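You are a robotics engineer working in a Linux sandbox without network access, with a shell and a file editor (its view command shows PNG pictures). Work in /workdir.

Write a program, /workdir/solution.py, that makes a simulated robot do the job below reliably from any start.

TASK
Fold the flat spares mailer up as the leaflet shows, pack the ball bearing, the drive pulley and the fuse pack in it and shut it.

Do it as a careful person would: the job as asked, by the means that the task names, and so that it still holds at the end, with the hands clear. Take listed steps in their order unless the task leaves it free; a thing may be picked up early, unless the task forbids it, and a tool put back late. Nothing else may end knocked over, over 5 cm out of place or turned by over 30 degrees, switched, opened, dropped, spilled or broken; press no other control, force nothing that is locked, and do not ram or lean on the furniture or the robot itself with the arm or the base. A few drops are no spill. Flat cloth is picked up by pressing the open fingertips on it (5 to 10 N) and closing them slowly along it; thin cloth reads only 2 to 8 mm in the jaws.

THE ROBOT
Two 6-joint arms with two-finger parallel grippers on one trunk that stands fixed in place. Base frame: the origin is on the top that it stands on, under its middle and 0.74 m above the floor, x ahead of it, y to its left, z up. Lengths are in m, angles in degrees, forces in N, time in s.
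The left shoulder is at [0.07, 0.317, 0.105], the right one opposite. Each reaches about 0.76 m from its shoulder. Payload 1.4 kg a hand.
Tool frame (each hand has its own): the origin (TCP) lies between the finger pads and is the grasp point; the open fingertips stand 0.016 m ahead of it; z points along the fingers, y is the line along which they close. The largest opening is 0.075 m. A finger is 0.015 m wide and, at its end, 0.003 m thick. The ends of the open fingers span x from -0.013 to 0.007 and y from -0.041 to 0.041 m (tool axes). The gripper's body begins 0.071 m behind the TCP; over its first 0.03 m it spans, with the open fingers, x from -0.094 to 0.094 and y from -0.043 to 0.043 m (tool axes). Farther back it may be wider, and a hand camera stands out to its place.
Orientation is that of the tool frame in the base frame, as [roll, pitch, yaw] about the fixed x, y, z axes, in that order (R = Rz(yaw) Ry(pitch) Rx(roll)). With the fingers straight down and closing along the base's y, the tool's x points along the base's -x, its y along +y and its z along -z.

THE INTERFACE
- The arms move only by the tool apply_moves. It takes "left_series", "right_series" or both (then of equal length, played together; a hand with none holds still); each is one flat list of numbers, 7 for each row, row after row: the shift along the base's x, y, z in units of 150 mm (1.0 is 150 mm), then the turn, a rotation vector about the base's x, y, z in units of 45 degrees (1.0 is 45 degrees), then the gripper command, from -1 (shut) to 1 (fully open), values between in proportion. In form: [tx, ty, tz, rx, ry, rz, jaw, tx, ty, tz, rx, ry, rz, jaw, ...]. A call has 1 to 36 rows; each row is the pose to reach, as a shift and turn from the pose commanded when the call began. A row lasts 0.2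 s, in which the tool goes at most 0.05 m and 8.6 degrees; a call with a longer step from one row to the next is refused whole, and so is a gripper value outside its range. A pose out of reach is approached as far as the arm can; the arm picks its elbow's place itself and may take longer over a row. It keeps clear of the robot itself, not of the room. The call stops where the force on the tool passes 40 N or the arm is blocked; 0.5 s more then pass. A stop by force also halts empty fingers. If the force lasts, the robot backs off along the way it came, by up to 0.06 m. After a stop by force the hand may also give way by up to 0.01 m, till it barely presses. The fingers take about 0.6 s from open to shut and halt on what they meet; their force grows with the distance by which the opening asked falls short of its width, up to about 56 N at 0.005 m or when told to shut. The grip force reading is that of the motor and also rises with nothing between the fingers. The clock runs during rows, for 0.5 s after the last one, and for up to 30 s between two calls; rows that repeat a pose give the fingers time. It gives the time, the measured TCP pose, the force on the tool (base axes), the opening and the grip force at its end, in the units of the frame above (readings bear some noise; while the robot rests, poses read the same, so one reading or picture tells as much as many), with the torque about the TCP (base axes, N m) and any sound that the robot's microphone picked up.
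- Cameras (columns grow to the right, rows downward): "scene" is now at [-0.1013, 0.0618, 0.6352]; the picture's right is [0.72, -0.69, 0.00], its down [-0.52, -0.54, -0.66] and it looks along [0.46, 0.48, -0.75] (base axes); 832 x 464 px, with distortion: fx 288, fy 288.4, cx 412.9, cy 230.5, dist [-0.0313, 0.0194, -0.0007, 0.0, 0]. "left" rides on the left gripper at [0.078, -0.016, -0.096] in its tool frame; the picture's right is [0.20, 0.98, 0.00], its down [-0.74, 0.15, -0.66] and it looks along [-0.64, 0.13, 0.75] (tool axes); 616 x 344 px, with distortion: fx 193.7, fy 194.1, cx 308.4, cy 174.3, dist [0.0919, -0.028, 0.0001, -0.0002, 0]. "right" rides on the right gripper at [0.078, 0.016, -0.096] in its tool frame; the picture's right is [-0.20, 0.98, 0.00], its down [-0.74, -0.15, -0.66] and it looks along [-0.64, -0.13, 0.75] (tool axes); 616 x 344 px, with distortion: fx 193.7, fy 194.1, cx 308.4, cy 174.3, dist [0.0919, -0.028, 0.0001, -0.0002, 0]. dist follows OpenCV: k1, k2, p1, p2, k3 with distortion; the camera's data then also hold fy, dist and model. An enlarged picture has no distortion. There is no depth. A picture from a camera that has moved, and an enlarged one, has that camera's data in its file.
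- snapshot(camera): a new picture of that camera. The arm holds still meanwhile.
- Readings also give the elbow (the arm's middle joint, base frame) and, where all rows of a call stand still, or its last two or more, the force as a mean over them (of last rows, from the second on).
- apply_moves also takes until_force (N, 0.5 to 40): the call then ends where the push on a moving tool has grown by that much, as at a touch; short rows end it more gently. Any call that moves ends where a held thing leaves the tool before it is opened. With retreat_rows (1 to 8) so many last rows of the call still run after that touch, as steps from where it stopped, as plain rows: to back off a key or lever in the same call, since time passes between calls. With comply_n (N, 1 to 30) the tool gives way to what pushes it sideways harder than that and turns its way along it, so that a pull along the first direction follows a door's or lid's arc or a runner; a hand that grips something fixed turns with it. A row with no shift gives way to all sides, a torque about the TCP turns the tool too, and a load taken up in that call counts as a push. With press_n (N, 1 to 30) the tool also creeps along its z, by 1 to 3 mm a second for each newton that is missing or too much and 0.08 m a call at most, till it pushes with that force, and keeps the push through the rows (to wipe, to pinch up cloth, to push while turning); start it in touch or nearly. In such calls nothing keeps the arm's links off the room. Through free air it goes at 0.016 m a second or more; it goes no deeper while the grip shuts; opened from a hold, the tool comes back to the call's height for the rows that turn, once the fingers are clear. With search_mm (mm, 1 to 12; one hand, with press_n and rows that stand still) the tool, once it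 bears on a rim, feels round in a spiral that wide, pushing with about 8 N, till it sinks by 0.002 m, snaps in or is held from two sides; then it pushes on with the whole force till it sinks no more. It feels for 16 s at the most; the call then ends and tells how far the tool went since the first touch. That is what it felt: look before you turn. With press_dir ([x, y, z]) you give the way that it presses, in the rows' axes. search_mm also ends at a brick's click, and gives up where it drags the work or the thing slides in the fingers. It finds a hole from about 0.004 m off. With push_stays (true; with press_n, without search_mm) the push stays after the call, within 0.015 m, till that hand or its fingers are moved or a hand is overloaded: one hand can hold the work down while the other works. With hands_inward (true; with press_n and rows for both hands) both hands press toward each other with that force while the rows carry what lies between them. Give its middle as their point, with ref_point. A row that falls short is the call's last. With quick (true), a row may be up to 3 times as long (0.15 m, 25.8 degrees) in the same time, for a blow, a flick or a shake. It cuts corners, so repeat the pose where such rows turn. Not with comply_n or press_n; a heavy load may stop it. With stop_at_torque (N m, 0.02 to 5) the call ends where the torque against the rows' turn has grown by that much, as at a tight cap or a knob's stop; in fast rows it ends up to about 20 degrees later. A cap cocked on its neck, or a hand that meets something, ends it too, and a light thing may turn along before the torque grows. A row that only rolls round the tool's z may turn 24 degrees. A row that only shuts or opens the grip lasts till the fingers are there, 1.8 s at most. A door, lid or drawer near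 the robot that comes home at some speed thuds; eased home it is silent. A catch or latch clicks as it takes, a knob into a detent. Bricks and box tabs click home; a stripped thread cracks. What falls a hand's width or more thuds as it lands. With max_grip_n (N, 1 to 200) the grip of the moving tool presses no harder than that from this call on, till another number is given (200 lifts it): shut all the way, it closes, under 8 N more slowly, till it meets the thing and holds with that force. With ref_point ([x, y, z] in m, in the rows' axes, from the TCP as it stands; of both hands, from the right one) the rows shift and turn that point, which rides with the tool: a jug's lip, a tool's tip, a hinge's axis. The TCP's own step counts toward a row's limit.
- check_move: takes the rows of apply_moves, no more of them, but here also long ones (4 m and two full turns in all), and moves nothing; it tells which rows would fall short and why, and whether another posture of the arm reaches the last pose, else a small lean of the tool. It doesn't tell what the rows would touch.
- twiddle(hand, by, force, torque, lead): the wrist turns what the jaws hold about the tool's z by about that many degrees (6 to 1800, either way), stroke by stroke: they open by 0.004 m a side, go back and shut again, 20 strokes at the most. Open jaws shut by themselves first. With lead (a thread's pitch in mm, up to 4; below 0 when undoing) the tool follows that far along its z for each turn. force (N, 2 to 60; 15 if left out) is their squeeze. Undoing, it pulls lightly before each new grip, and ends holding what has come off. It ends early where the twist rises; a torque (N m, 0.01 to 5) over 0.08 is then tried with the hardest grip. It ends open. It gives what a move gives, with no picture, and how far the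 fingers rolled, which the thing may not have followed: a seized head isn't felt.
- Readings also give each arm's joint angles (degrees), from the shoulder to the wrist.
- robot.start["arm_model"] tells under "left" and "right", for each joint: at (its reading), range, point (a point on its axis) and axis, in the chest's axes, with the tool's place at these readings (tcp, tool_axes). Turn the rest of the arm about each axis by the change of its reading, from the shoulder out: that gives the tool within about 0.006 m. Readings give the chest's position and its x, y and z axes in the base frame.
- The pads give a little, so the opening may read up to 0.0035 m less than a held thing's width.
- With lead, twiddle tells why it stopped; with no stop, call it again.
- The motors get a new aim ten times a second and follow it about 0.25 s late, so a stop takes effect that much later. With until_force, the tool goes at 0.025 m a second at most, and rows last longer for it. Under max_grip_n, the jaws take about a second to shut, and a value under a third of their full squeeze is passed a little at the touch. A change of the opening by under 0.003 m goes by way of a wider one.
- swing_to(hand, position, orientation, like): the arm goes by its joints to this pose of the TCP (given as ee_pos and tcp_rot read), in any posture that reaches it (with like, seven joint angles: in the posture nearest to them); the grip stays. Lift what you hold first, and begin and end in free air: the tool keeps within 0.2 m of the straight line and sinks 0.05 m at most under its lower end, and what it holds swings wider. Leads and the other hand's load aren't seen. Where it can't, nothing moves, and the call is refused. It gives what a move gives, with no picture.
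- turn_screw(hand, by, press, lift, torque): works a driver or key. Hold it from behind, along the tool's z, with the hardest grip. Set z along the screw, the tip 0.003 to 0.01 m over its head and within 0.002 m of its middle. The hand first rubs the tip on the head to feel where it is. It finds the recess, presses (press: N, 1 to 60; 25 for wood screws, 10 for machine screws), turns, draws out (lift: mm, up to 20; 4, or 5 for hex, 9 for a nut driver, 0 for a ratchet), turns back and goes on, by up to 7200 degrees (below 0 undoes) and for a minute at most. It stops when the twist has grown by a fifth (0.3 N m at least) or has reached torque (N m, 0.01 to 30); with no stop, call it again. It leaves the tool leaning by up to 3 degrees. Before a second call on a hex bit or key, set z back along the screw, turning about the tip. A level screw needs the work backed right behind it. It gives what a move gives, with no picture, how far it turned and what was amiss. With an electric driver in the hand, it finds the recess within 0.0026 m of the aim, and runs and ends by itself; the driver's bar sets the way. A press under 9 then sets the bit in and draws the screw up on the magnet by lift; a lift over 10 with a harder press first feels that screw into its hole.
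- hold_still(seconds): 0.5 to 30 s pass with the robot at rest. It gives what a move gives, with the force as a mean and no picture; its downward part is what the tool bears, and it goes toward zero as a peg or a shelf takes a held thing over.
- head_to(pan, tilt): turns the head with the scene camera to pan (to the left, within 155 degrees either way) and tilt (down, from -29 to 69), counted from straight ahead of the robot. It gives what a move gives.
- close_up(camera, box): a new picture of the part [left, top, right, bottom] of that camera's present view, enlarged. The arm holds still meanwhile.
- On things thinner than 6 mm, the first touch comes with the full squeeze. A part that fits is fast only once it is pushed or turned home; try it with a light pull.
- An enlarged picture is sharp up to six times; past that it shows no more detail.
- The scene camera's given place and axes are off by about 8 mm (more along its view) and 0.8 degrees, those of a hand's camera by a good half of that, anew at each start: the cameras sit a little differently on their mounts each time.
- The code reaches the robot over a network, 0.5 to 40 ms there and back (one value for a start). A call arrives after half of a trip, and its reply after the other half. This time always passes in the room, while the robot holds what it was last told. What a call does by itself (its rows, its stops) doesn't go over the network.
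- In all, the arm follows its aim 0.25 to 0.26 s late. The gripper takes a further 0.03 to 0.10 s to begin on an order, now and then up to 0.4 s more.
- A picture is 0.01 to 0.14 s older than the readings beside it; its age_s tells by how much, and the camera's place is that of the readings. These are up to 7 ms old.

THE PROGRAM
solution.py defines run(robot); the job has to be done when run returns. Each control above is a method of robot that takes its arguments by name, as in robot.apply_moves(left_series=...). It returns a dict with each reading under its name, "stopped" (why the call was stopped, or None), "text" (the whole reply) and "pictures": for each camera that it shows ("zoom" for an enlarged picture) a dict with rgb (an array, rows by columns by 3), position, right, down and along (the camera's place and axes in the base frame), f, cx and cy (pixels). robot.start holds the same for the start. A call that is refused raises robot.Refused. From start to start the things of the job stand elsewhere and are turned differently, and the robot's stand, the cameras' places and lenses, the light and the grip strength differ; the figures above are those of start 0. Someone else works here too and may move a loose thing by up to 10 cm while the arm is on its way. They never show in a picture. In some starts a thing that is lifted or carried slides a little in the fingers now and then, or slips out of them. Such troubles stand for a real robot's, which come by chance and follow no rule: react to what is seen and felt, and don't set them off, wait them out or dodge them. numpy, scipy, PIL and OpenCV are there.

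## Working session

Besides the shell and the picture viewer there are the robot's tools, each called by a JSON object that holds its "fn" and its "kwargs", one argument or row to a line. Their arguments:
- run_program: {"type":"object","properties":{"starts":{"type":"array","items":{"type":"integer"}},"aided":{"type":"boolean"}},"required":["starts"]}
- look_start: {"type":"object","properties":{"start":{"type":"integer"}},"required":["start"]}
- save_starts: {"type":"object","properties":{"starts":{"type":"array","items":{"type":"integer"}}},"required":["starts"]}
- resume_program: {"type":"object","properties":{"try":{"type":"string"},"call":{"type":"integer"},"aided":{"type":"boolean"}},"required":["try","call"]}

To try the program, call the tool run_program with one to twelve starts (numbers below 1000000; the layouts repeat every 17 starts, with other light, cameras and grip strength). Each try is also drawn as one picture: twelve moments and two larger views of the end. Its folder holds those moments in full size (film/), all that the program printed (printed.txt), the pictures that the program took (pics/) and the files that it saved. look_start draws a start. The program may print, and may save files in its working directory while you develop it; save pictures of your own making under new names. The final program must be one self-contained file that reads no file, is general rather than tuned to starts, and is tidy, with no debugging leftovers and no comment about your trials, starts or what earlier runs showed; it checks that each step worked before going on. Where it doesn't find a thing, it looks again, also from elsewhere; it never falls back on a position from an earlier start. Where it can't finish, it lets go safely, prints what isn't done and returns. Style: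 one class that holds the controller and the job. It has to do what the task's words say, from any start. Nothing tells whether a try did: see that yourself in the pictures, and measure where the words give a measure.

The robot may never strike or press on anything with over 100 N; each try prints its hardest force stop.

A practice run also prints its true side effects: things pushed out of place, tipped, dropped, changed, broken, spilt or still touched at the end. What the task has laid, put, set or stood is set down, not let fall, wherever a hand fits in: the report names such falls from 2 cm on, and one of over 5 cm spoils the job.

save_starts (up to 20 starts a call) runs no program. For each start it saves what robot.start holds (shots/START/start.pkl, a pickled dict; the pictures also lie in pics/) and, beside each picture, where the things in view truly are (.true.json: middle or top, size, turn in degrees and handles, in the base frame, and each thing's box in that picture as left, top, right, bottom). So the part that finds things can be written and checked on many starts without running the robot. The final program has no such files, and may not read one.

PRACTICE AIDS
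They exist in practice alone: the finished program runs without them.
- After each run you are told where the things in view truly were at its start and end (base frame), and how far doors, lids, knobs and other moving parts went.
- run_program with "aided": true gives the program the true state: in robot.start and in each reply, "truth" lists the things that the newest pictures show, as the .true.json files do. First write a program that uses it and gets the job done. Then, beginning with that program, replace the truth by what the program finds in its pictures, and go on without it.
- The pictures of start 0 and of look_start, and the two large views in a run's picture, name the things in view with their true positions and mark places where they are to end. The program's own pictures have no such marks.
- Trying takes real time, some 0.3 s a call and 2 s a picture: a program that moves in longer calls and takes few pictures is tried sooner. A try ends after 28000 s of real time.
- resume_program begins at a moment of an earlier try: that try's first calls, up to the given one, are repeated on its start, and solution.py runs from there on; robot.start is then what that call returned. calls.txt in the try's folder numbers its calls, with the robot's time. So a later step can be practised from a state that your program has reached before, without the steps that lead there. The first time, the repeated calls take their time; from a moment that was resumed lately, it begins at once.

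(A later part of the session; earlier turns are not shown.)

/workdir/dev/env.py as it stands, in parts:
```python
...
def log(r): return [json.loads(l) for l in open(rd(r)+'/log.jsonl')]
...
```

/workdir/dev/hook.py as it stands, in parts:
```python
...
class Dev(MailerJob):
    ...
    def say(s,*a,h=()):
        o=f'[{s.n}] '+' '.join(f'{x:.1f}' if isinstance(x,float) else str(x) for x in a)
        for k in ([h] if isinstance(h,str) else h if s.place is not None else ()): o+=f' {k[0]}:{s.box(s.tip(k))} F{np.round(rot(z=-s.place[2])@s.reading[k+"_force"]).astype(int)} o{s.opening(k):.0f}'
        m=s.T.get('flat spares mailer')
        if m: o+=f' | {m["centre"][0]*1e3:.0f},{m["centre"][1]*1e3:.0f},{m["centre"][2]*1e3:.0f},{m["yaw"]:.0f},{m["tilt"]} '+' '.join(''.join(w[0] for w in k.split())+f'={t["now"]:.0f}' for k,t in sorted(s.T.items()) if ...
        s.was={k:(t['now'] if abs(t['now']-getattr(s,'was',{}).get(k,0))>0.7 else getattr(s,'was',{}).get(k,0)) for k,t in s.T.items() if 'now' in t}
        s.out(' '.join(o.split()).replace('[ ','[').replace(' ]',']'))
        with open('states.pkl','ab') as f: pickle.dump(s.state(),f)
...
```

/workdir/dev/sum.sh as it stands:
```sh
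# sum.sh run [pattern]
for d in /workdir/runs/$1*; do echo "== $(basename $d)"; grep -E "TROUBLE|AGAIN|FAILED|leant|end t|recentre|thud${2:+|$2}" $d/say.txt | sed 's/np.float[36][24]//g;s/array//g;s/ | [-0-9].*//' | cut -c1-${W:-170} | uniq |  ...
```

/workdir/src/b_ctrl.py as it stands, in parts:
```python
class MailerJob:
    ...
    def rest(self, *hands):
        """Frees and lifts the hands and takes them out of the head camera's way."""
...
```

```bash
cd /workdir; cat src/a_view.py src/c_bench.py; sed -n 325,347p src/a_head.py
```

```text
def circle(radius, *heights):
    return np.array([rot(z=angle) @ (radius, 0, z) for z in heights for angle in range(0, 360, 15)])


MAST = vec(0, 0, 0), vec(-110, 0, 400)
HAND_BULK = [(94, 0, -110), (6, 52, -90), (6, -52, -90), (-94, 52, -90), (-94, -52, -90), (-44, 0, -240)]
# Where the hands come down to the bench while they fold, in the box frame.
ELBOW_ROOM = np.array([(x, y, 0) for x, y in ((290, -35), (290, 115), (-290, 115), (-290, -35), (-140, -60), (-140, -170),
                                              (150, -170), (150, -60))])
PART_HEIGHT = 18.0
# For each part: two sums of log red, green and blue that both pass 1 on its colour, the
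# coloured shape, its width in the jaws, and its place and the hand's turn in the box.
PARTS = {'ball bearing': dict(tint=[(3.5, -7, 3.5), (2.8, -2.8, 0)], width=47, slot=(-39, -19, 0),
                              shape=circle(19.5, PART_HEIGHT)),
         'drive pulley': dict(tint=[(-1.9, 0, 1.9), (0, -3.6, 3.6)], width=44, slot=(39, -17, 0),
                              shape=circle(22, 0, PART_HEIGHT)),
         'fuse pack': dict(tint=[(-4, 4, 0), (0, 4, -4)], width=40, slot=(0, 31, 90),
                           shape=np.vstack([circle(4, 2, PART_HEIGHT - 2) + (x, y, 0) for x in (-31, 31) for y in (-16, 16)]))}


def square_grid(middle, half, step):
    steps = np.arange(-half, half + 0.1, step)
    return np.stack(np.meshgrid(steps, steps), -1) + middle[:2]


def find_part(view, name, grid, floor=0.0):
    """Fits a part's outline to each blob of its colour. Gives pairs of misfit and place, the best first."""
    part, eye, top = PARTS[name], view['pose'][:3, 3], floor + PART_HEIGHT
    colour = (np.log(plan_view(view, grid, top) + 12) @ np.transpose(part['tint'])).min(-1)
    ways, blobs, found = circle(1, 0)[:, :2].T, [], []
    for level in (0.6, 1, 1.5):
        coloured = cv2.GaussianBlur(colour, (0, 0), 0.8) > level
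        joined = cv2.dilate(coloured.astype(np.uint8), np.ones((int(14 / norm(grid[0, 1] - grid[0, 0])),) * 2))
        labels = cv2.connectedComponents(joined)[1] * coloured
        blobs += [grid[window][labels[window] == i + 1] for i, window in enumerate(find_objects(labels))]
    for blob in blobs:
        extents = np.ptp(blob @ ways, axis=0)
        if extents.min() < 10 or not 24 < extents.max() < 130:
            continue

        def misfit(place):
            rays = apply(flat_frame(place), part['shape']) + (0, 0, floor) - eye
            return ((eye + rays * (top - eye[2]) / rays[:, 2:])[:, :2] @ ways).max(0) - (blob @ ways).max(0)

        fit = min((least_squares(misfit, [*blob.mean(0), yaw], loss='soft_l1', max_nfev=15) for yaw in (0, 60, 120)),
                  key=lambda fit: fit.cost)
        found.append((np.sqrt((fit.fun ** 2).mean()), fit.x))
    return sorted(found, key=lambda pair: pair[0])


def arm_shadow(view, joints):
    """The part of the map that the arms and the mast hide from the head, or stand on."""
    rods = [(*MAST, 50)]
    for hand, q in joints.items():
        pivots, _, pose = arm_chain(hand, q)
        foot = ARM_BASE[hand] * (1, 1, 0)
        rods += [(foot - (15, 70, 0), foot - (15, -70, 0), 55), (foot, pivots[1], 60), (pivots[1], pivots[2], 60),
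                 (pivots[2], pivots[3], 70), (pivots[3], pivots[4], 60), (pivots[4], apply(pose, (-44, 0, -90)), 80),
                 (pivots[4], apply(pose, (80, 0, -110)), 35), (pivots[4], pose[:3, 3], 55)]
    rays = unit(np.dstack([MAP_GRID, np.zeros(MAP_GRID.shape[:2])]) - view['pose'][:3, 3])
    hidden = np.zeros(rays.shape[:2], bool)
    for a, b, radius in rods:
        for ball in np.linspace(a, b, 9) - view['pose'][:3, 3]:
            hidden |= rays @ ball > np.sqrt(max(ball @ ball - radius ** 2, 0))
    return hidden


def footprint(*outlines):
    mask = np.zeros(MAP_GRID.shape[:2], np.uint8)
    for outline in outlines:
        cv2.fillPoly(mask, [to_map(outline)], 1)
    return mask > 0


def on_map(values, points):
    return sample(values, to_map(np.atleast_2d(points))).min()


def distance_from(mask):
    return MAP_STEP * cv2.distanceTransform((~mask).astype(np.uint8), cv2.DIST_L2, 5)


def bare_bench(plans, rim):
    """Wide patches where any of the plans is smooth and of the colour that they show on `rim`."""
    logs = [np.log(cv2.GaussianBlur(plan, (0, 0), 1) + 12) for plan, _ in plans]
    usual = np.median(np.vstack([light[seen & rim] for light, (_, seen) in zip(logs, plans)]), 0)
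    bare = np.zeros(rim.shape, bool)
    for light, (_, seen) in zip(logs, plans):
        off, slope = light - usual, np.hypot(*np.gradient(light.mean(-1)))
        bare |= seen & (np.ptp(off, axis=-1) < 0.16) & (abs(off.mean(-1)) < 0.6) & (slope < 0.035)
    _, labels, stats, _ = cv2.connectedComponentsWithStats((distance_from(~bare) > 14).astype(np.uint8))
    return bare & (distance_from((labels > 0) & (stats[labels, cv2.CC_STAT_AREA] > 500)) < 20)


    # ------------------------------------------------------------ the bench and the parts

    def outlooks(self):
        """Gives one camera after another to look over the bench with: the head, past each arm in turn, then the hands."""
        self.rest()
        for pan in (HEAD_POSE['pan'], 55, -50):
            self.turn_head(pan, HEAD_POSE['tilt'])
            yield 'scene'
        for hand, side in SIDE.items():
            self.go(hand, to=vec(250, 100 * side, 125), axes=pointing(65 * side, 15, 65 * side), swing=True)
            self.turn_head(-50 * side, 48)
            yield 'scene'
            self.rest(hand)
        for hand, side in SIDE.items():
            for turn in (0, 35 * side, -35 * side):
                self.go(hand, to=ARM_BASE[hand] + rot(z=turn) @ (215, 0, 30), axes=pointing(turn), jaw=0, swing=True)
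                yield hand
            self.rest(hand)

    def see_part(self, name, view, near, floor=0.0, within=3.5):
        """Takes a part's place from a near or enlarged picture, if that shows it whole."""
        found = find_part(view, name, square_grid(near, 150, 1.0), floor)
        self.note('see', name, *found[:1])  # DEV
        if found and found[0][0] < within:
            self.parts[name] = found[0][1]
            return True
        return False

    def spot_parts(self, camera):
        """Takes a closer look at whatever has the colour of a missing part."""
        view = self.overview if camera == 'scene' else self.look(camera)
        for name in [name for name in PARTS if name not in self.parts]:
            tried = []
            for _, place in find_part(view, name, square_grid(vec(250, 0), 850, 2.5)):
                if len(tried) < 3 and all(norm((place - other)[:2]) > 50 for other in tried):
                    tried.append(place)
                    closer = self.look_at(apply(flat_frame(place), circle(75, 9))) if camera == 'scene' else view
                    if self.see_part(name, closer, place):
                        break

    def survey(self):
        """Finds the blank and the parts, and maps the bench's edges and what stands on it."""
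        plans = []
        for camera in self.outlooks():
            if camera == 'scene':
                if self.place is None:
                    self.locate_blank()
                plan = plan_view(self.overview, MAP_GRID, 0)
                hidden = arm_shadow(self.overview, {hand: self.joints(hand) for hand in HANDS})
                plans.append((plan, (distance_from(plan.sum(-1) == 0) > 12) & ~hidden))
            self.spot_parts(camera)
            if len(plans) == 5 and len(self.parts) == len(PARTS):
                break
        self.rest()
        self.turn_head(**HEAD_POSE)
        if self.place is None:
            raise Failed('the flat mailer is not to be seen')
        from_blank = distance_from(footprint(apply(flat_frame(self.place), OUTLINE)))
        from_parts = distance_from(footprint(*[apply(flat_frame(place), circle(30, 0)) for place in self.parts.values()]))
        self.bare = bare_bench(plans, abs(from_blank - 32) < 20)
        corners = MAP_GRID[self.bare]
        bench = footprint(corners[ConvexHull(corners).vertices])
        self.inland = distance_from(~bench) - distance_from(bench)
        clutter = np.any([seen for _, seen in plans], 0) & ~self.bare
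        clutter &= (self.inland > 12) & (from_blank > 20) & (from_parts > 35)
        self.clear = distance_from(distance_from(~clutter) > 10) - 10
        self.bare |= (from_blank < 20) | (from_parts < 20)

    def seek_part(self, name):
        self.parts.pop(name, None)
        for camera in self.outlooks():
            self.spot_parts(camera)
            if name in self.parts:
                break
        self.rest()
        self.turn_head(**HEAD_POSE)
        if name not in self.parts:
            raise Failed(f'the {name} is not to be seen')

    def grip_room(self, hand, name, spot, axes):
        """How much room a hand has at a part on the bench: to its joints' ends, itself, the mast and other things."""
        pose = frame((*spot[:2], 4), axes)
        bulk = apply(pose, HAND_BULK)
        fingers = apply(pose, [(x, y, 0) for x in (-20, 6) for y in (-45, 45)])[:, :2]
        return min(3 * self.room(hand, [dict(to=pose[:3, 3] + (0, 0, z), axes=axes) for z in (0, 80)]),
                   norm((bulk - ARM_BASE[hand])[:, :2]).min() - 60,
                   norm(bulk[:, None] - np.linspace(*MAST, 12)).min() - 45,
                   self.berth(hand, self.home(hand), dict(to=pose[:3, 3], axes=axes)) + 5,
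                   *[2 * norm(fingers - place[:2]).min() - 60 for other, place in self.parts.items() if other != name])

    def best_grip(self, name, spot, hands, leans, turns=range(0, 360, 20)):
        """The room, hand, turn, lean and opening of the best grip on a part that lies at this spot."""
        def merit(room, hand, turn, lean):
            outward = spot[:2] - ARM_BASE[hand][:2]
            in_vain = sum(norm(spot[:2] - place[:2]) < 15 and abs(wrap(turn - tried)) < 30
                          for place, tried in self.grips_tried)
            return (min(room, 40) + min(room, 80) / 10 - lean / 2 - norm(outward) / 30
                    - abs(wrap(turn - heading(outward))) / 20 - 12 * in_vain)

        grips = [(self.grip_room(hand, name, spot, pointing(turn, lean, turn)), hand, turn, lean)
                 for hand in hands for turn in turns for lean in leans]
        grips = sorted((grip for grip in grips if grip[0] > -10), key=lambda grip: -merit(*grip))[:10]
        for spare, margin in ((35, 14), (14, 14), (14, 4), (12, -4)):
            jaw = min(OPEN, PARTS[name]['width'] + spare)
            for room, hand, turn, lean in grips:
                way_down = [dict(to=vec(*spot[:2], z), axes=pointing(turn, lean, turn)) for z in (80, 0)]
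                if self.passable(hand, [self.home(hand), *way_down], jaw, margin):
                    return min(room, spare / 3 + margin), hand, turn, lean, jaw
        return -np.inf, hands[0], turns[0], leans[0], OPEN

    def pick_up(self, name, floor=0.0):
        """Grips a part, upright if it can, and lifts it a little. Gives the hand and its lean."""
        square, first = name == 'fuse pack', self.parts[name]
        turns = first[2] + vec(0, 180) if square else range(0, 360, 20)
        room, hand, turn, lean, jaw = self.best_grip(name, first, HANDS, [0], turns)
        if room < 12:
            room, hand, turn, lean, jaw = self.best_grip(name, first, HANDS, (0, 12, 24, 36), turns)
        self.say('pick', name, first, room, hand, turn, lean, jaw)  # DEV
        if room < -10:
            raise Failed(f'the {name} is out of reach')
        self.grips_tried.append((first, turn))

        def above(height):
            x, y, yaw = self.parts[name]
            twist = turn + square * wrap(2 * (yaw - first[2])) / 2
            return dict(to=vec(x, y, floor + height), axes=pointing(twist, lean, twist))

        self.go(hand, **above(80), jaw=jaw, point=GRIP_POINT, swing=True)
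        for height in (34, 4):
            self.settle(hand, within=2)
            if not self.angles['front'] and height > 4:
                self.sight_blank(hand)
            if not self.see_part(name, self.look(hand), first, floor, within=5):
                del self.parts[name]
                raise Failed(f'the {name} is no longer there')
            if norm((self.parts[name] - first)[:2]) > 40:
                raise Failed(f'the {name} has moved')
            self.go(hand, dict(above(self.target(hand)[2, 3] - floor), jaw=jaw), above(height))
        self.go(hand, dict(rows=1), dict(jaw=0, rows=7), dict(rows=2))
        self.say('gripped', self.parts[name], self.tip(hand), self.opening(hand))  # DEV
        self.check_grip(hand, name)
        self.carrying = hand, [dict(above(70), swing=True), above(15), dict(above(4), speed=25)]
        self.go(hand, above(40))
        return hand, lean

    def check_grip(self, hand, name):
        if abs(self.opening(hand) - PARTS[name]['width']) > 9:
            self.parts.pop(name)
            raise Failed(f'the {name} is not in the fingers')

    def set_down(self, hand, name, spot, axes):
        """Lowers the held part onto a spot, allowing for how it sits in the fingers, and lets go."""
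        height = self.target(hand)[2, 3]
        self.settle(hand, within=2)
        self.check_grip(hand, name)
        tip, slid = self.tip(hand), 0.0
        if self.see_part(name, self.look(hand), tip, tip[2] - 4):
            slid = np.clip((self.parts[name] - tip)[:2] @ axes[:2, 0], -12, 12)
        self.say('slid', slid)  # DEV
        aim = spot - slid * axes[:, 0] * (1, 1, 0)
        self.go(hand, dict(to=vec(*aim[:2], height)), dict(to=aim + (0, 0, 14)),
                dict(to=aim + (0, 0, 3), force=(0, 0, -1), speed=25), dict(rows=2))
        self.carrying = None
        self.parts[name] = vec(*spot[:2], heading(axes[:, 0]))
        self.go(hand, dict(jaw=PARTS[name]['width'] + 9, rows=5), dict(rows=3), *self.lift(hand, 80))

    def park(self, name, hand, lean, from_work):
        """Sets the held part down on bare bench, clear of the work and within easy reach."""
        reach = norm(MAP_GRID - ARM_BASE[hand][:2])
        room = np.min([from_work - 45, self.inland - 50, self.clear - 70, distance_from(~self.bare) - 15, reach - 160,
                       350 - reach, norm(MAP_GRID * (1, 0.7)) - 135, MAP_GRID[..., 0] - 10,
                       *[norm(MAP_GRID - place[:2]) - 85 for other, place in self.parts.items() if other != name]], 0)
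        merit = np.minimum(room, 15) - norm(MAP_GRID - self.parts[name][:2]) / 60
        choices = []
        for _ in range(8):
            spot = MAP_GRID.reshape(-1, 2)[merit.argmax()]
            grip_room, _, turn, *_ = self.best_grip(name, spot, [hand], [lean])
            choices.append((merit.max() + min(grip_room, 25), *spot, turn))
            merit[norm(MAP_GRID - spot) < 50] = -np.inf
        _, x, y, turn = max(choices)
        self.say('park', max(choices))  # DEV
        self.swing_round(hand, to=vec(x, y, 45), axes=pointing(turn, lean, turn))
        self.set_down(hand, name, vec(x, y, 0), pointing(turn, lean, turn))

    def put_in(self, name):
        """Sets a part into the tray. A leaning hand doesn't fit in, so it only brings the part nearer."""
        hand, lean = self.pick_up(name)
        if lean:
            return self.park(name, hand, lean, distance_from(footprint(apply(flat_frame(self.place), circle(190, 0)))))
        x, y, turn = PARTS[name]['slot']
        axes = self.hold(hand, turn)
        near = norm((self.parts[name] - self.at(0, 40, 0))[:2]) < 280
        self.go(hand, *self.lift(hand, 80 if near else 40))
        self.swing_round(hand, to=self.at(150 * SIDE[hand], 0, 80), axes=axes)
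        self.go(hand, dict(to=self.at(x, y, 78), swing=True), dict(to=self.at(x, y, 62)))
        self.set_down(hand, name, self.at(x, y, CARD), axes)
def find_fingertips(view, mount, opening):
    """Tool points and pixels of the two fingertips' corners in a hand camera's picture."""
    light = cv2.GaussianBlur(view['rgb'].max(-1), (0, 0), 0.7)
    found = []
    for side in (-1, 1):
        corner = vec(5, side * (opening / 2 + 1), 0)
        tip, root = project(view, [corner, corner + (-6, 6 * side, -42)], mount)
        way, length = unit(tip - root), norm(tip - root)
        across = way[::-1] * (-1, 1)
        u, v = np.meshgrid(np.linspace(-0.5, 0.5, 201) * length, np.linspace(0, 1.5, 301) * length)
        pixels = root + u[..., None] * across + v[..., None] * way
        patch = sample(light, pixels)
        dark, bright = np.percentile(patch[:60], 15), np.median(patch[200:])
        _, labels = cv2.connectedComponents((patch < (dark + bright) / 2).astype(np.uint8))
        if bright < 1.6 * dark or not labels[0].any():
            continue
        rows, columns = np.nonzero(labels == np.bincount(labels[0])[1:].argmax() + 1)
        end = rows > rows.max() - 8
        if 100 < rows.max() < 295 and np.ptp(columns[end]) < 30:
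            found.append((corner, pixels[rows.max(), int(round(columns[end].mean()))]))
    return found
```

```bash
cd /workdir; sh dev/sum.sh 087; cat dev/short.py; cat dev/env.py
```

```text
== 087_start12
[40] TROUBLE <lambda> the ball bearing has moved
[56] TROUBLE drag_along a hand fell short of its path
[70] TROUBLE drag_along a hand fell short of its path
[84] TROUBLE drag_along a hand fell short of its path
[98] TROUBLE drag_along a hand fell short of its path
[112] TROUBLE drag_along a hand fell short of its path
[126] TROUBLE drag_along a hand fell short of its path
[140] TROUBLE drag_along a hand fell short of its path
[154] TROUBLE drag_along a hand fell short of its path
[192] FAILED a hand fell short of its path
[200] end t= 292.4
== 087_start29
[84] TROUBLE drag_along a hand fell short of its path
[98] TROUBLE drag_along a hand fell short of its path
[112] TROUBLE drag_along a hand fell short of its path
[255] TROUBLE step the finger did not get under the right side
[262] AGAIN ['right side']
[262] recentre [-1.1 -12.1 0.8]
[293] AGAIN ['right side']
[293] recentre [2.9 -13.2 1.2]
[324] AGAIN ['right side']
[324] recentre [1.2 -12.7 1.7]
[354] FAILED the right side does not stay folded
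[356] end t= 652.0
== 087_start46
[81] TROUBLE drag_along a hand fell short of its path
[95] TROUBLE drag_along a hand fell short of its path
[109] TROUBLE drag_along a hand fell short of its path
[123] TROUBLE drag_along a hand fell short of its path
[137] TROUBLE drag_along a hand fell short of its path
[151] TROUBLE drag_along a hand fell short of its path
[165] TROUBLE drag_along a hand fell short of its path
[179] TROUBLE drag_along a hand fell short of its path
[193] TROUBLE drag_along a hand fell short of its path
[207] TROUBLE drag_along a hand fell short of its path
[221] TROUBLE drag_along a hand fell short of its path
[235] TROUBLE drag_along a hand fell short of its path
[249] TROUBLE drag_along a hand fell short of its path
[263] TROUBLE drag_along a hand fell short of its path
== 087_start57
[126] TROUBLE drag_along a hand fell short of its path
[140] TROUBLE drag_along a hand fell short of its path
[419] TROUBLE roll_front the inner wall has jammed between the fingers
[426] AGAIN latch
[426] recentre [-14.4 -7.3 6.3]
[452] AGAIN latch
[478] AGAIN latch
[532] AGAIN ['back', 'flap']
[560] AGAIN ['back', 'flap']
[588] AGAIN ['back', 'flap']
[616] FAILED the back or the flap does not stay folded
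[618] end t= 1395.0
== 087_start61
[340] recentre [-18.8 -0.4 1.8]
[537] end t= 1146.7
== 087_start63
[83] TROUBLE drag_along a hand fell short of its path
[97] TROUBLE drag_along a hand fell short of its path
[255] recentre [-24.5 -18.7 9.8]
[259] recentre [-6.2 -3.6 3.4]
[273] recentre [35.1 -5.5 0.6]
[287] recentre [-19.3 -5. 1.5]
[304] TROUBLE <lambda> a hand fell short of its path
[313] AGAIN ['left front ear']
[323] recentre [15.7 6.7 4.8]
[361] recentre [-34.9 -3.2 -3.5]
[393] recentre [-49.8 -57.9 -12.4]
[411] recentre [14.1 44.9 7.]
[433] recentre [25.4 -36.7 1.4]
[499] TROUBLE put_in a hand fell short of its path
exec(open('/workdir/dev/env.py').read())
for d in sorted(glob.glob(f'/workdir/runs/{sys.argv[1]}*')):
    r=d.split('/')[-1];L={l['n']:l for l in log(r)};t=open(d+'/say.txt').read();k=0
    for m in re.finditer(r'>>(\d+) (\w+) hand out of reach.*?row \d+: (.*?); short by ([\d.]+) m and ([\d.]+).*?(?:TROUBLE|FAILED) (\S+)',t,re.S):
        l=L[int(m[1])]['r'];h=m[2];k+=1
        if k<6: print(r[9:],m[1],m[6],h,m[3][-22:],m[4],m[5],(1e3*vec(*l[h+'_ee_pos'])).round(),vec(*l[h+'_tcp_rot']).round(),round(1e3*l[h+'_opening']))
import pickle,json,time,sys,glob
exec(''.join(open(f).read() for f in sorted(glob.glob('/workdir/src/[a-y]_*.py'))))
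np.set_printoptions(precision=1,suppress=True,linewidth=200)
def rd(r): return glob.glob(f'/workdir/runs/{r}*')[0]
def log(r): return [json.loads(l) for l in open(rd(r)+'/log.jsonl')]
def job(state):
    j=MailerJob.__new__(MailerJob);j.tight_side=None;j.grips_tried=[];j.__dict__.update(state);j.__dict__.pop('spot',0);j.say=j.note=lambda *a,**k:print(*a);return j
def view(r,n):
    v=pickle.load(open(rd(r)+f'/v{n:03d}.pkl','rb'));v['rgb']=cv2.imread(rd(r)+f'/v{n:03d}.png')[...,::-1].astype(np.float32);return v,job(v['state'])
def states(r):
    f=open(rd(r)+'/states.pkl','rb');o={}
    while f.peek(1): d=pickle.load(f);o[d['n']]=d
    return o
```

```bash
cd /workdir; python3 dev/short.py 087; grep -m3 "out of reach" runs/087_start46/say.txt | cut -c1-260; grep -m2 "out of reach" runs/087_start57/say.txt | cut -c1-260; sed -n 1,200p runs/087_start29/say.txt | grep -v "^  (" | awk '/^\[203\]/{f=1} f' | cut -c1-260 | head -50
```

```text
12 56 drag_along left  meet the robot's body 0.005 0.0 [166. 195.  36.] [-168.    8.  161.] 0
12 70 drag_along left  meet the robot's body 0.006 0.0 [170. 194.  36.] [-167.    8.  159.] 0
12 84 drag_along left  meet the robot's body 0.005 0.0 [169. 194.  36.] [-168.    8.  159.] 0
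12 98 drag_along left  meet the robot's body 0.006 0.0 [166. 195.  35.] [-168.    8.  159.] 0
12 112 drag_along left  meet the robot's body 0.006 0.0 [170. 192.  32.] [-168.    8.  159.] 0
29 84 drag_along left  meet the robot's body 0.011 0.0 [179. 191.  41.] [-167.    9.  158.] 0
29 98 drag_along left  meet the robot's body 0.007 0.0 [178. 190.  28.] [-167.    9.  158.] 0
29 112 drag_along left  meet the robot's body 0.005 1.0 [177. 187.  20.] [-167.    8.  158.] 0
46 81 drag_along left  meet the robot's body 0.006 0.0 [170. 195.  35.] [-167.    8.  161.] 0
46 95 drag_along left  meet the robot's body 0.014 0.0 [170. 195.  44.] [-167.    8.  157.] 0
46 109 drag_along left  meet the robot's body 0.013 0.0 [170. 195.  43.] [-167.    9.  157.] 0
46 123 drag_along left  meet the robot's body 0.014 0.0 [170. 195.  44.] [-167.    9.  158.] 0
46 137 drag_along left  meet the robot's body 0.012 0.0 [169. 195.  42.] [-167.    8.  158.] 0
57 126 drag_along right  meet the robot's body 0.013 0.0 [ 209. -327.   20.] [ 168.   10. -163.] 0
57 140 drag_along right  meet the robot's body 0.012 0.0 [ 220. -317.   21.] [ 167.   11. -162.] 0
63 83 drag_along left  meet the robot's body 0.007 1.0 [165. 186.  20.] [-167.    8.  161.] 0
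63 97 drag_along left  meet the robot's body 0.005 1.0 [168. 180.  20.] [-167.    9.  158.] 0
63 304 <lambda> left  meet the robot's body 0.006 0.0 [120. 154.  54.] [173.   2.  10.] 67
63 499 put_in right  meet the robot's body 0.009 0.0 [ 142. -189.   28.] [-177.   -1.  141.] 74
  >>81 left hand out of reach, approached as far as the arm can: row 3 (row 3: the arm would meet the robot's body; short by 0.006 m and 0.0 degrees)
  >>95 left hand out of reach, approached as far as the arm can: row 3 (row 3: the arm would meet the robot's body; short by 0.014 m and 0.0 degrees)
  >>109 left hand out of reach, approached as far as the arm can: row 3 (row 3: the arm would meet the robot's body; short by 0.013 m and 0.0 degrees)
  >>126 right hand out of reach, approached as far as the arm can: row 13 (row 13: the arm would meet the robot's body; short by 0.013 m and 0.0 degrees)
  >>140 right hand out of reach, approached as far as the arm can: row 13 (row 13: the arm would meet the robot's body; short by 0.012 m and 0.0 degrees)
[203] drag [-0.4 0.3 0.] -0.2 | 246,115,2,-91,0
[203] OK 1 lay_out | 246,115,2,-91,0
[210] in l:[-141.4 -0.3 0.8] F[-19 -5 2] o75 r:[79.3 -2.9 4.2] F[12 0 25] o0 | 246,115,2,-91,0
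[211] pried l:[-137. -1.1 24.2] F[-19 -6 1] o75 | 246,115,2,-91,0 ls=28
[212] held l:[-136.1 -1.2 25.4] F[-18 -4 2] o75 | 246,115,2,-91,0 ls=30
[223] in l:[-77.4 -1.8 3.8] F[-9 1 26] o0 r:[143.6 -3.5 1.] F[22 -4 1] o75 | 246,115,2,-91,0 ls=12
[224] unstick r:[143.7 -3.4 0.9] F[21 -5 -1] o75 | 246,115,2,-91,0
[225] unstick r:[143.7 -3.4 0.6] F[19 -2 -1] o75 | 246,115,2,-91,0
[226] unstick r:[143.8 -3.4 0.5] F[19 -4 -3] o75 | 246,115,2,-91,0
[227] pried r:[33.2 17.5 34.5] F[8 -4 -2] o75 | 245,113,2,-91,0
[228] held r:[34.5 16.5 33.8] F[8 -4 -2] o75 | 245,111,2,-91,0
obs233 [228.5 114.3 -90.9] err[-1.2 -0.3 0.1] 187 1.00 ls=12+9 rs=0+8
[234] rests | 245,111,2,-91,0
[239] under l:[-129.1 0.7 0.8] F[-11 2 1] o0 | 245,111,2,-91,0 ls=16
[244] -67,1.3,24.4 F-11,2,9 140/-8 ;241 -65,0.9,22.6 F-13,-1,16 144/-19 ;242 -64,1.2,20.5 F-13,-1,14 148/-31 ;243 -64,1.2,20.0 F-10,-1,12 149/-37 ;244 | 245,110,1,-91,0 lbe=-37 lfe=-37 ls=149
[245] over l:[-62.4 2.5 17.6] F[-7 -1 8] o0 | 245,110,2,-91,0 lbe=-59 lfe=-59 ls=155
obs249 [229.6 114.2 -90.9] err[-0.1 -0.2 0.2] 178 1.00 ls=92-1 lfe=-31-2 lbe=-31+4
[250] rests | 245,110,2,-91,0 lbe=-31 lfe=-31 ls=92
[255] under r:[139.4 0.4 2.3] F[21 -6 10] o0 | 245,111,2,-91,0
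[255] TROUBLE step the finger did not get under the right side | 245,111,2,-91,0
obs262 [231.5 131.5 -91.8] err[-0.2 0.1 0.2] 179 1.00 rs=0+3 rfe=0+1 rbe=0+3
[262] AGAIN ['right side'] | 247,128,2,-92,0 ls=89
[262] recentre [-1.1 -12.1 0.8] | 247,128,2,-92,0
obs266 [229.9 117.9 -91.2] err[0. 0.1 0.1] 179 1.00
[273] in l:[-75.7 -2.4 4.6] F[-7 1 26] o0 r:[129.4 -1.2 0.3] F[20 -5 0] o75 | 244,129,2,-92,0 lbe=-22 lfe=-20 ls=77
[274] pried r:[34.3 17.5 34.2] F[9 -5 -2] o74 | 244,129,2,-92,0
[275] held r:[34.9 17. 33.5] F[8 -4 -2] o74 | 244,129,2,-92,0
[278] rests | 244,129,2,-92,0
[283] under r:[126.4 -0.2 1.7] F[5 -3 4] o0 | 244,129,2,-92,0
[288] 83,1.8,5.8 F5,-3,3 0/0 ;285 78,3.4,6.0 F5,-2,6 0/0 ;286 77,3.6,5.8 F3,-2,6 0/0 ;287 77,3.2,5.6 F4,-4,5 0/0 ;288 | 244,129,2,-92,0 lfe=-21
[289] over r:[62.2 0.3 5.8] F[3 -3 4] o0 | 244,129,2,-92,0
obs293 [227.5 132.6 -92.2] err[-1.4 0. 0.2] 138 0.92 rs=0+6 rfe=0+3 rbe=0+4
[293] AGAIN ['right side'] | 244,129,2,-92,0 lbe=-23 ls=78
[293] recentre [2.9 -13.2 1.2] | 244,129,2,-92,0
obs297 [230.7 119.4 -91.4] err[-0.1 -0.2 0.2] 181 1.00
[304] in l:[-75.3 -2.1 4.7] F[-8 2 26] o0 r:[131.5 -1.8 0.2] F[19 -4 0] o75 | 245,128,2,-93,0 lbe=-19 lfe=-18 ls=75
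[305] pried r:[33.9 17.1 34.5] F[8 -5 -2] o75 | 245,128,2,-93,0
[306] held r:[34.7 16.2 33.9] F[8 -4 -2] o75 | 245,128,2,-93,0
[309] rests | 245,128,2,-92,0 lbe=-22 lfe=-21 ls=77
[314] under r:[128.2 1.2 2.] F[7 -5 5] o0 | 245,128,2,-92,0
[319] 80,2.4,6.0 F4,-1,3 0/0 ;316 76,3.2,5.9 F4,-2,6 0/0 ;317 75,4.2,6.1 F2,-1,6 0/0 ;318 74,3.9,5.8 F4,-4,3 0/0 ;319 | 245,128,2,-92,0
[320] over r:[60.9 0.5 5.8] F[3 -2 4] o0 | 245,128,2,-92,0
obs324 [229.2 132. -92.7] err[-0.6 0.2 0.2] 181 1.00 rs=0+3 rfe=0+1 rbe=0+3
[324] AGAIN ['right side'] | 245,128,2,-92,0
[324] recentre [1.2 -12.7 1.7] | 245,128,2,-92,0
obs328 [228.2 117.7 -91.7] err[-0.4 -0.1 0.2] 184 1.00
[335] in l:[-75.7 -2.6 4.6] F[-9 0 26] o0 r:[130.8 -2.8 -0.4] F[18 -5 2] o75 | 242,127,2,-93,0 lbe=-19 lfe=-18 ls=75
[336] pried r:[127.4 -2.5 18.7] F[23 -6 -2] o75 | 242,127,2,-93,0 rs=22
[337] held r:[126.6 -2.8 20.6] F[21 -4 0] o75 | 242,128,2,-93,0 rs=25
[340] rests | 242,127,2,-93,0 lbe=-22 lfe=-21 ls=77 rs=9
```

```bash
cd /workdir; cat > dev/pry.py <<'E'
import re,glob,sys
for d in sorted(glob.glob('/workdir/runs/0[789]*'))+sorted(glob.glob('/workdir/runs/1*')):
    r=d.split('/')[-1]
    if r[:3]<sys.argv[1]: continue
    try: t=open(d+'/say.txt').read()
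    except: continue
    o=r
    for m in re.finditer(r'\] in (.*?)\n((?:.*unstick.*\n)*).*\] pried (\w):\[(\S+) \S+ (\S+)\]',t):
        h=m[3];a=re.search(h+r':\[(\S+) (\S+) (\S+)\] F\[(\S+) (\S+) (\S+)\]',m[1])
        o+=f' | {h} x{abs(float(a[1])):.1f} z{a[3]} F{abs(int(a[4]))},{a[6]} u{m[2].count("unstick")} ->{abs(float(m[4])):.0f},{float(m[5]):.0f}'
    if '|' in o: print(o)
E
python3 dev/pry.py 078; cat dev/cal5.py
```

```text
078_start17 | l x142.1 z1.2 F20,0 u0 ->137,25 | r x142.3 z0.4 F21,-2 u0 ->136,26
078_start18 | l x141.0 z0.8 F17,1 u0 ->137,22 | r x144.1 z0.8 F20,1 u0 ->139,24
078_start19 | l x139.9 z1.5 F18,3 u0 ->136,25 | r x144.1 z-0.3 F20,0 u0 ->46,28 | r x141.9 z-0.6 F20,-1 u0 ->135,26
078_start23 | l x141.0 z1.6 F20,2 u0 ->138,22 | r x146.0 z-0.6 F21,2 u0 ->140,24
078_start24 | l x141.9 z0.7 F20,1 u0 ->138,24 | r x142.5 z-1.4 F20,0 u0 ->135,26
078_start27 | l x142.3 z0.9 F19,1 u0 ->138,25 | r x143.6 z-0.3 F20,0 u0 ->49,29
078_start28 | l x141.8 z1. F20,1 u0 ->137,24 | r x142.2 z-0.6 F19,1 u0 ->137,24
083_start12 | l x142.3 z0.1 F20,1 u0 ->138,24 | r x142.7 z-0.4 F21,0 u1 ->140,18
083_start14 | l x142.4 z1.2 F21,3 u0 ->138,23 | r x142.7 z-1.3 F19,2 u0 ->137,24
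083_start15 | l x140.9 z1.1 F18,1 u0 ->137,24 | r x142.8 z0. F20,1 u3 ->138,23
083_start16 | l x141.5 z0.4 F17,2 u0 ->137,23 | r x143.0 z-0. F19,0 u3 ->45,28 | r x138.2 z-1. F17,-2 u0 ->130,27
083_start18 | l x142.3 z0.9 F18,2 u0 ->139,21 | r x141.1 z0.7 F19,1 u0 ->138,22
083_start28 | l x141.1 z1.7 F19,0 u0 ->137,24 | r x144.0 z0.2 F21,1 u3 ->137,25
083_start4 | l x142.1 z-0.1 F19,-1 u0 ->136,26 | r x141.6 z-0.3 F20,1 u0 ->136,25
083_start5 | l x142.0 z1.3 F18,2 u0 ->138,24 | r x143.4 z0. F18,0 u3 ->138,25
083_start8 | l x142.7 z0.5 F19,1 u1 ->139,23 | r x141.7 z-0.4 F22,1 u0 ->135,27
083_start9 | l x139.6 z1.1 F16,0 u0 ->136,21 | r x144.9 z0.3 F19,1 u3 ->46,28 | r x140.4 z-0.3 F19,-1 u0 ->73,26
084_start13 | l x142.4 z1.4 F19,2 u0 ->140,21 | r x142.2 z-0.1 F18,1 u0 ->135,27
084_start14 | l x140.6 z1.9 F18,1 u0 ->138,20 | r x144.8 z-0.9 F16,-1 u3 ->138,25
084_start20 | l x145.8 z0.6 F19,1 u3 ->139,28 | r x138.6 z0.2 F19,0 u0 ->133,23
084_start28 | l x142.7 z0.8 F19,1 u0 ->137,25 | r x141.3 z0.2 F19,1 u0 ->136,24
084_start34 | l x143.9 z0.8 F18,1 u3 ->139,25 | r x141.5 z0.3 F22,0 u0 ->137,21
084_start35 | l x142.9 z0.9 F20,1 u3 ->139,23 | r x140.6 z0.7 F20,1 u0 ->136,22
084_start36 | l x142.4 z0.7 F18,1 u0 ->137,26 | r x142.7 z-0.7 F18,2 u0 ->136,26
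084_start37 | l x143.4 z1.1 F19,0 u3 ->139,23 | r x130.4 z1. F17,1 u0 ->128,19
084_start40 | l x78.2 z12.6 F5,0 u0 ->58,33 | r x138.1 z-0.6 F19,1 u0 ->137,19 | l x78.2 z11.9 F4,-1 u0 ->60,32 | l x80.7 z14.2 F4,-2 u0 ->60,33 | l x77.4 z11.8 F4,-2 u0 ->60,33
084_start41 | l x141.0 z1.2 F16,4 u0 ->138,20 | r x143.4 z0. F20,2 u3 ->137,26
084_start44 | l x141.0 z0.2 F20,1 u0 ->137,22 | r x143.6 z-0.3 F20,0 u3 ->138,25
084_start5 | l x141.9 z0.7 F18,1 u0 ->139,22 | r x142.1 z0.6 F18,2 u0 ->139,20
086_start12 | l x142.2 z0.1 F18,-1 u0 ->137,24 | r x143.4 z-0.2 F22,0 u3 ->138,22
086_start20 | l x142.1 z1. F20,2 u0 ->139,22 | r x141.8 z0.5 F19,1 u0 ->134,28
086_start29 | l x143.1 z0.9 F17,1 u3 ->139,23 | r x141.7 z-1. F21,-1 u0 ->129,33
086_start34 | l x141.6 z0.5 F18,3 u0 ->138,23 | r x142.5 z0.2 F21,0 u0 ->138,22
086_start36 | l x141.6 z0.6 F20,1 u0 ->138,22 | r x143.2 z-0.5 F18,-1 u3 ->136,26
086_start37 | l x143.4 z1.1 F20,-1 u3 ->139,24 | r x140.8 z0.4 F21,2 u0 ->136,23
086_start40 | l x142.9 z0.6 F20,1 u3 ->137,26 | r x142.7 z-0.3 F20,1 u1 ->137,25
086_start44 | l x142.6 z0.8 F18,1 u0 ->139,23 | r x142.5 z-0.9 F19,1 u0 ->134,27
086_start63 | l x143.0 z0.5 F20,1 u3 ->137,26 | r x142.0 z-0.2 F19,1 u0 ->136,25
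087_start29 | l x141.4 z0.8 F19,2 u0 ->137,24 | r x143.6 z1. F22,1 u3 ->33,34 | r x129.4 z0.3 F20,0 u0 ->34,34 | r x131.5 z0.2 F19,0 u0 ->34,34 | r x130.8 z-0.4 F18,2 u0 ->127,19
087_start57 | l x140.8 z1.5 F18,1 u0 ->137,24 | r x143.4 z-0.9 F18,-1 u3 ->44,30 | r x140.5 z-1.8 F20,-1 u0 ->130,30
087_start61 | l x142.6 z0.2 F19,1 u0 ->138,23 | r x143.0 z-0.7 F19,0 u3 ->136,25
087_start63 | l x142.3 z0.1 F17,1 u0 ->139,22 | r x143.5 z0.1 F22,0 u3 ->134,30
# replay a calibration's pictures: cal5.py run hand
exec(open('/workdir/dev/env.py').read())
for r,hand in zip(sys.argv[1::2],sys.argv[2::2]):
    t=open(rd(r)+'/say.txt').read();t=t[t.index('dragged'):];ns=[int(n) for n in re.findall(r'\((\d+)\) sight '+hand,t)][:8]
    S=[];e=view(r,ns[0])[1].errors[hand];print(r,hand)
    for n in ns:
        v,s=view(r,n);s.sightings[hand]=S;s.errors[hand]=e;v['pose']=s.camera_pose(hand,s.joints(hand),s.play(hand),e);s.look=lambda h:v
        s.note=lambda *a:print(' '.join(str(a[2:]).replace('array','').split()),end=' ');print(s.sight_blank(hand,15),s.fit_arm(hand,15));e=s.errors[hand]
    print(e)
```

```bash
cd /workdir; cp -r src /tmp/src_087; cat > dev/latch.py <<'E'
exec(open('/workdir/dev/env.py').read())
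for d in sorted(glob.glob('/workdir/runs/*')):
    r=d.split('/')[-1]
    if r[:3]<sys.argv[1]: continue
    try: t=open(d+'/say.txt').read()
    except: continue
    L=None
    for m in re.finditer(r'\n\[(\d+)\] ((?:\S+,\S+,\S+ F\S+ -?\d+/-?\d+/-?\d+/-?\d+/-?\d+ ;\d+ ){7})\|',t):
        n=int(m[1]);L=L or {l['n']:l for l in log(r)};T=L[n-7]['T']
        if T['back wall']['now']>10: continue
        g=lambda k,T=T:f"{T[k]['now']:.0f}"
        P=re.findall(r'(\S+),(\S+),(\S+) F\S+ (\S+) ;',m[2]);rest=t[m.end():];e=re.search(r'AGAIN latch|OK 4|FAILED',rest)
        tr=re.search(r'TROUBLE roll_front (.{0,30})',rest[:e.end()]) if e else None
        print(r,n,'sides',g('left side'),g('right side'),'ears',g('left front ear'),g('right front ear'),'f',g('front wall'),g('wall top'),g('inner wall'),'x',' '.join(p[0] for p in P[2:]),'/'.join(P[-1][3].split('/')[:3]),e and e[0][:5],tr[1] if tr else '')
E
python3 dev/latch.py 083
```

```text
083_start14 278 sides 92 84 ears 94 94 f 43 1 54 x 52 53 53 60 59 90/8/137 OK 4 
083_start15 278 sides 88 84 ears 94 94 f 43 1 53 x 49 51 58 59 59 90/8/137 OK 4 
083_start16 311 sides 88 84 ears 94 94 f 44 1 51 x 49 52 61 63 60 90/9/136 OK 4 
083_start18 348 sides 90 85 ears 94 94 f 43 1 54 x 48 51 58 60 57 88/5/135 OK 4 
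083_start28 277 sides 89 85 ears 94 93 f 43 1 52 x 50 53 61 61 62 90/8/137 OK 4 
083_start4 275 sides 88 84 ears 94 94 f 43 1 52 x 50 53 64 63 60 90/8/137 OK 4 
083_start5 293 sides 89 84 ears 94 93 f 44 1 53 x 48 54 57 62 62 90/8/137 OK 4 
083_start8 336 sides 88 86 ears 94 94 f 43 1 53 x 50 54 62 62 59 87/6/130 OK 4 
083_start9 297 sides 88 86 ears 94 93 f 43 1 54 x 49 52 58 62 62 89/8/136 OK 4 
084_start13 283 sides 89 85 ears 94 94 f 42 1 54 x 52 54 59 61 61 90/8/140 OK 4 
084_start14 285 sides 88 84 ears 94 94 f 43 1 52 x 53 54 64 65 61 89/7/135 OK 4 
084_start20 323 sides 92 84 ears 92 92 f 42 0 52 x 49 50 52 53 51 90/9/140 OK 4 
084_start28 255 sides 89 83 ears 94 94 f 43 1 53 x 50 51 59 59 58 90/8/137 OK 4 
084_start34 280 sides 90 84 ears 94 93 f 43 1 52 x 50 55 62 62 60 90/9/136 FAILE 
084_start35 336 sides 88 83 ears 94 94 f 43 1 54 x 50 53 60 61 60 90/8/137 OK 4 
084_start36 287 sides 88 85 ears 94 93 f 41 1 54 x 50 53 56 62 59 90/7/138 OK 4 
084_start37 321 sides 89 84 ears 94 95 f 45 1 52 x 50 50 50 51 51 71/7/114 AGAIN the inner wall does not go dow
084_start37 341 sides 88 90 ears 94 94 f 47 2 67 x -50 -51 -63 -64 -64 -0/13/155 FAILE 
084_start37 366 sides 82 90 ears 90 93 f 15 5 83 x 54 70 78 76 74 8/5/83 FAILE 
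084_start41 280 sides 88 84 ears 94 94 f 43 1 54 x 49 52 59 63 62 89/8/137 OK 4 
084_start44 245 sides 88 85 ears 94 94 f 43 1 53 x 50 52 59 62 62 90/8/137 OK 4 
084_start5 286 sides 88 84 ears 94 94 f 43 1 52 x 49 50 58 61 61 90/10/135 OK 4 
085_start37 323 sides 89 84 ears 94 95 f 80 4 66 x 48 49 56 61 59 90/16/130 None 
086_start12 290 sides 92 84 ears 93 94 f 42 1 53 x 48 49 52 57 58 89/8/136 OK 4 
086_start20 348 sides 88 84 ears 95 94 f 44 1 50 x 49 49 54 58 60 90/14/133 OK 4 
086_start29 296 sides 92 84 ears 94 94 f 43 1 52 x 49 50 56 60 59 89/5/136 FAILE stopped in row 4 (left hand): 
086_start34 290 sides 88 85 ears 94 94 f 44 1 52 x 49 50 56 61 60 90/8/136 OK 4 
086_start36 294 sides 88 85 ears 94 94 f 56 1 54 x 50 52 55 62 58 89/6/136 OK 4 
086_start37 345 sides 91 84 ears 94 94 f 45 1 51 x 50 50 57 62 60 90/10/134 OK 4 
086_start40 372 sides 88 84 ears 95 94 f 44 1 51 x 49 49 58 63 62 90/14/134 OK 4 
086_start44 266 sides 90 85 ears 94 94 f 43 1 50 x 50 50 57 61 63 90/10/135 OK 4 stopped in row 5 (left hand): 
086_start63 269 sides 90 84 ears 94 94 f 43 2 50 x 49 49 56 66 61 90/10/135 OK 4 
087_start57 416 sides 87 84 ears 95 95 f 44 1 50 x 52 54 63 70 72 90/-2/134 AGAIN the inner wall has jammed betw
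087_start57 439 sides 82 88 ears 89 89 f 51 1 78 x -47 -48 -63 -62 -62 90/10/136 AGAIN 
087_start57 461 sides 89 89 ears 90 90 f 89 84 95 x 60 71 69 63 61 89/84/95 AGAIN 
087_start57 487 sides 89 89 ears 90 90 f 89 89 90 x -56 -65 -67 -60 -57 89/89/90 OK 4 
087_start61 267 sides 88 84 ears 94 94 f 43 1 52 x 50 50 59 62 62 90/10/135 OK 4 
087_start63 348 sides 92 84 ears 93 94 f 43 1 52 x 48 49 55 60 59 90/8/137 OK 4 
```

```bash
cd /workdir; grep -v "^  (" runs/087_start63/say.txt | awk '/OK 4/{f=1} f' | grep -E "^\[|obs" | grep -E "rs=|ls=|OK|AGAIN|TROUBLE|;" | cut -c1-700 | head -40; cat dev/ang.py
```

```text
[361] OK 4 fold_front | 255,86,2,-75,0 fw=89 wt=86
[367] lifted l:[-99.1 269. 14.1] F[2 -3 3] o75 r:[91.4 9.4 58.4] F[-4 6 1] o2 | 223,82,32,-78,7 bw=-1 ls=90 rs=90
[377] -59,264.8,43.3 F-1,-1,-6 11/8/0 ;371 -59,249.1,86.3 F-0,0,-5 20/12/0 ;372 -59,224.2,127.0 F-1,6,2 34/12/1 ;373 -58,191.3,157.7 F-1,8,1 46/12/1 ;374 -58,153.1,184.5 F-0,5,2 59/12/1 ;375 -58,108.5,199.0 F-1,5,3 72/12/1 ;376 -58,65.3,203.2 F-0,4,3 84/12/1 ;377 | 223,80,1,-78,0 bw=84 l=12 lf=1
[388] -57,115.0,192.4 F1,-3,-1 71/6/6 ;380 -57,131.6,186.6 F-1,2,5 64/6/18 ;381 -57,151.7,175.4 F-2,4,4 56/6/35 ;382 -57,159.7,168.2 F-2,6,3 52/6/48 ;383 -57,163.1,161.0 F-3,5,3 49/6/64 ;384 -57,166.0,153.6 F-2,5,3 47/5/79 ;385 -57,171.4,142.7 F-3,0,4 44/4/95 ;386 -57,175.0,133.0 F-0,2,3 42/4/110 ;387 -57,179.3,123.1 F0,2,6 40/4/125 ;388 | 223,80,1,-78,0 bw=40 l=4 lf=125
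[393] OK 5 fold_back | 223,81,2,-78,0 bw=41 l=1 lf=74
[433] OK 6 fold_wings | 192,70,2,-84,0 l=-1 rlw=89
[499] TROUBLE put_in a hand fell short of its path | 217,34,2,-82,0
[559] OK 7 pack | 217,34,2,-82,0
[571] -62,175.2,91.7 F0,5,0 46/0/74/89/92 ;563 -58,139.5,119.5 F1,6,1 61/2/74/89/92 ;564 -58,96.5,134.2 F-1,6,4 77/4/74/89/92 ;565 -55,55.7,138.2 F1,5,2 91/10/74/89/92 ;566 -53,37.7,132.3 F0,3,-3 91/23/74/89/92 ;567 -53,24.7,125.9 F-3,0,-4 91/33/74/89/92 ;568 -50,16.1,117.7 F-4,1,-2 91/41/74/89/92 ;569 -48,16.4,116.2 F-5,3,1 90/41/74/89/92 ;570 -47,-23.0,111.4 F-1,6,8 90/41/74/89/92 ;571 | 216,34,2,-82,0 bw=90 l=41 rs=92
[575] AGAIN shut | 216,34,2,-82,0 bw=44 l=18
[586] -58,134.7,124.6 F0,6,1 52/18/74/89/92 ;579 -57,96.1,135.1 F-2,4,3 66/21/74/89/92 ;580 -55,62.0,138.6 F-0,5,3 78/24/74/89/92 ;581 -52,29.1,132.0 F1,2,-2 90/28/74/89/92 ;582 -53,17.7,123.8 F-2,-0,-4 91/38/74/89/92 ;583 -50,14.8,119.0 F-5,1,-1 90/41/74/89/92 ;584 -47,15.2,117.6 F-5,3,2 90/41/74/89/92 ;585 -45,-23.8,111.8 F-2,6,9 90/41/74/89/92 ;586 | 215,35,1,-82,0 bw=90 l=41
[590] AGAIN shut | 215,35,2,-82,0 bw=45 l=19 rlw=88
[601] -57,132.0,127.9 F1,5,2 53/20/74/89/92 ;594 -57,96.3,136.1 F-1,5,3 65/22/74/89/92 ;595 -55,64.9,138.3 F-0,5,2 76/25/74/89/92 ;596 -53,32.8,132.1 F-1,2,-3 89/29/74/89/92 ;597 -53,19.0,123.9 F-2,-0,-3 91/37/74/89/92 ;598 -49,15.6,118.4 F-5,2,-2 90/41/74/89/92 ;599 -47,15.6,117.2 F-5,3,1 90/41/74/89/92 ;600 -45,-23.7,112.1 F-1,5,8 90/41/74/89/92 ;601 | 215,35,1,-81,0 bw=90 l=41
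[605] AGAIN shut | 214,35,2,-81,0 bw=45 l=20
[616] -57,133.2,126.5 F0,6,2 52/20/74/89/92 ;609 -57,95.8,135.3 F-1,5,3 65/23/74/89/92 ;610 -54,63.6,137.6 F-0,5,2 77/26/74/89/92 ;611 -53,31.5,131.0 F-1,1,-3 89/29/74/89/92 ;612 -53,19.5,122.1 F-3,-1,-3 90/38/74/89/92 ;613 -49,15.8,118.3 F-4,1,-2 90/41/74/89/92 ;614 -46,16.1,116.5 F-5,3,0 90/41/74/89/92 ;615 -44,-22.9,111.5 F-1,6,9 90/41/74/89/92 ;616 | 214,36,1,-81,0 bw=90 l=41 wt=86
# ang.py run a b : true panel angles per call
exec(open('/workdir/dev/env.py').read())
for l in log(sys.argv[1]):
    if int(sys.argv[2])<=l['n']<=int(sys.argv[3]):
        T=l['T'];m=T['flat spares mailer']
        print(l['n'],(1e3*vec(*m['centre'])).round(),m['yaw'],m['tilt'],' '.join(''.join(w[0] for w in k.split())+f'={t["now"]:.0f}' for k,t in sorted(T.items()) if 'now' in t))
```

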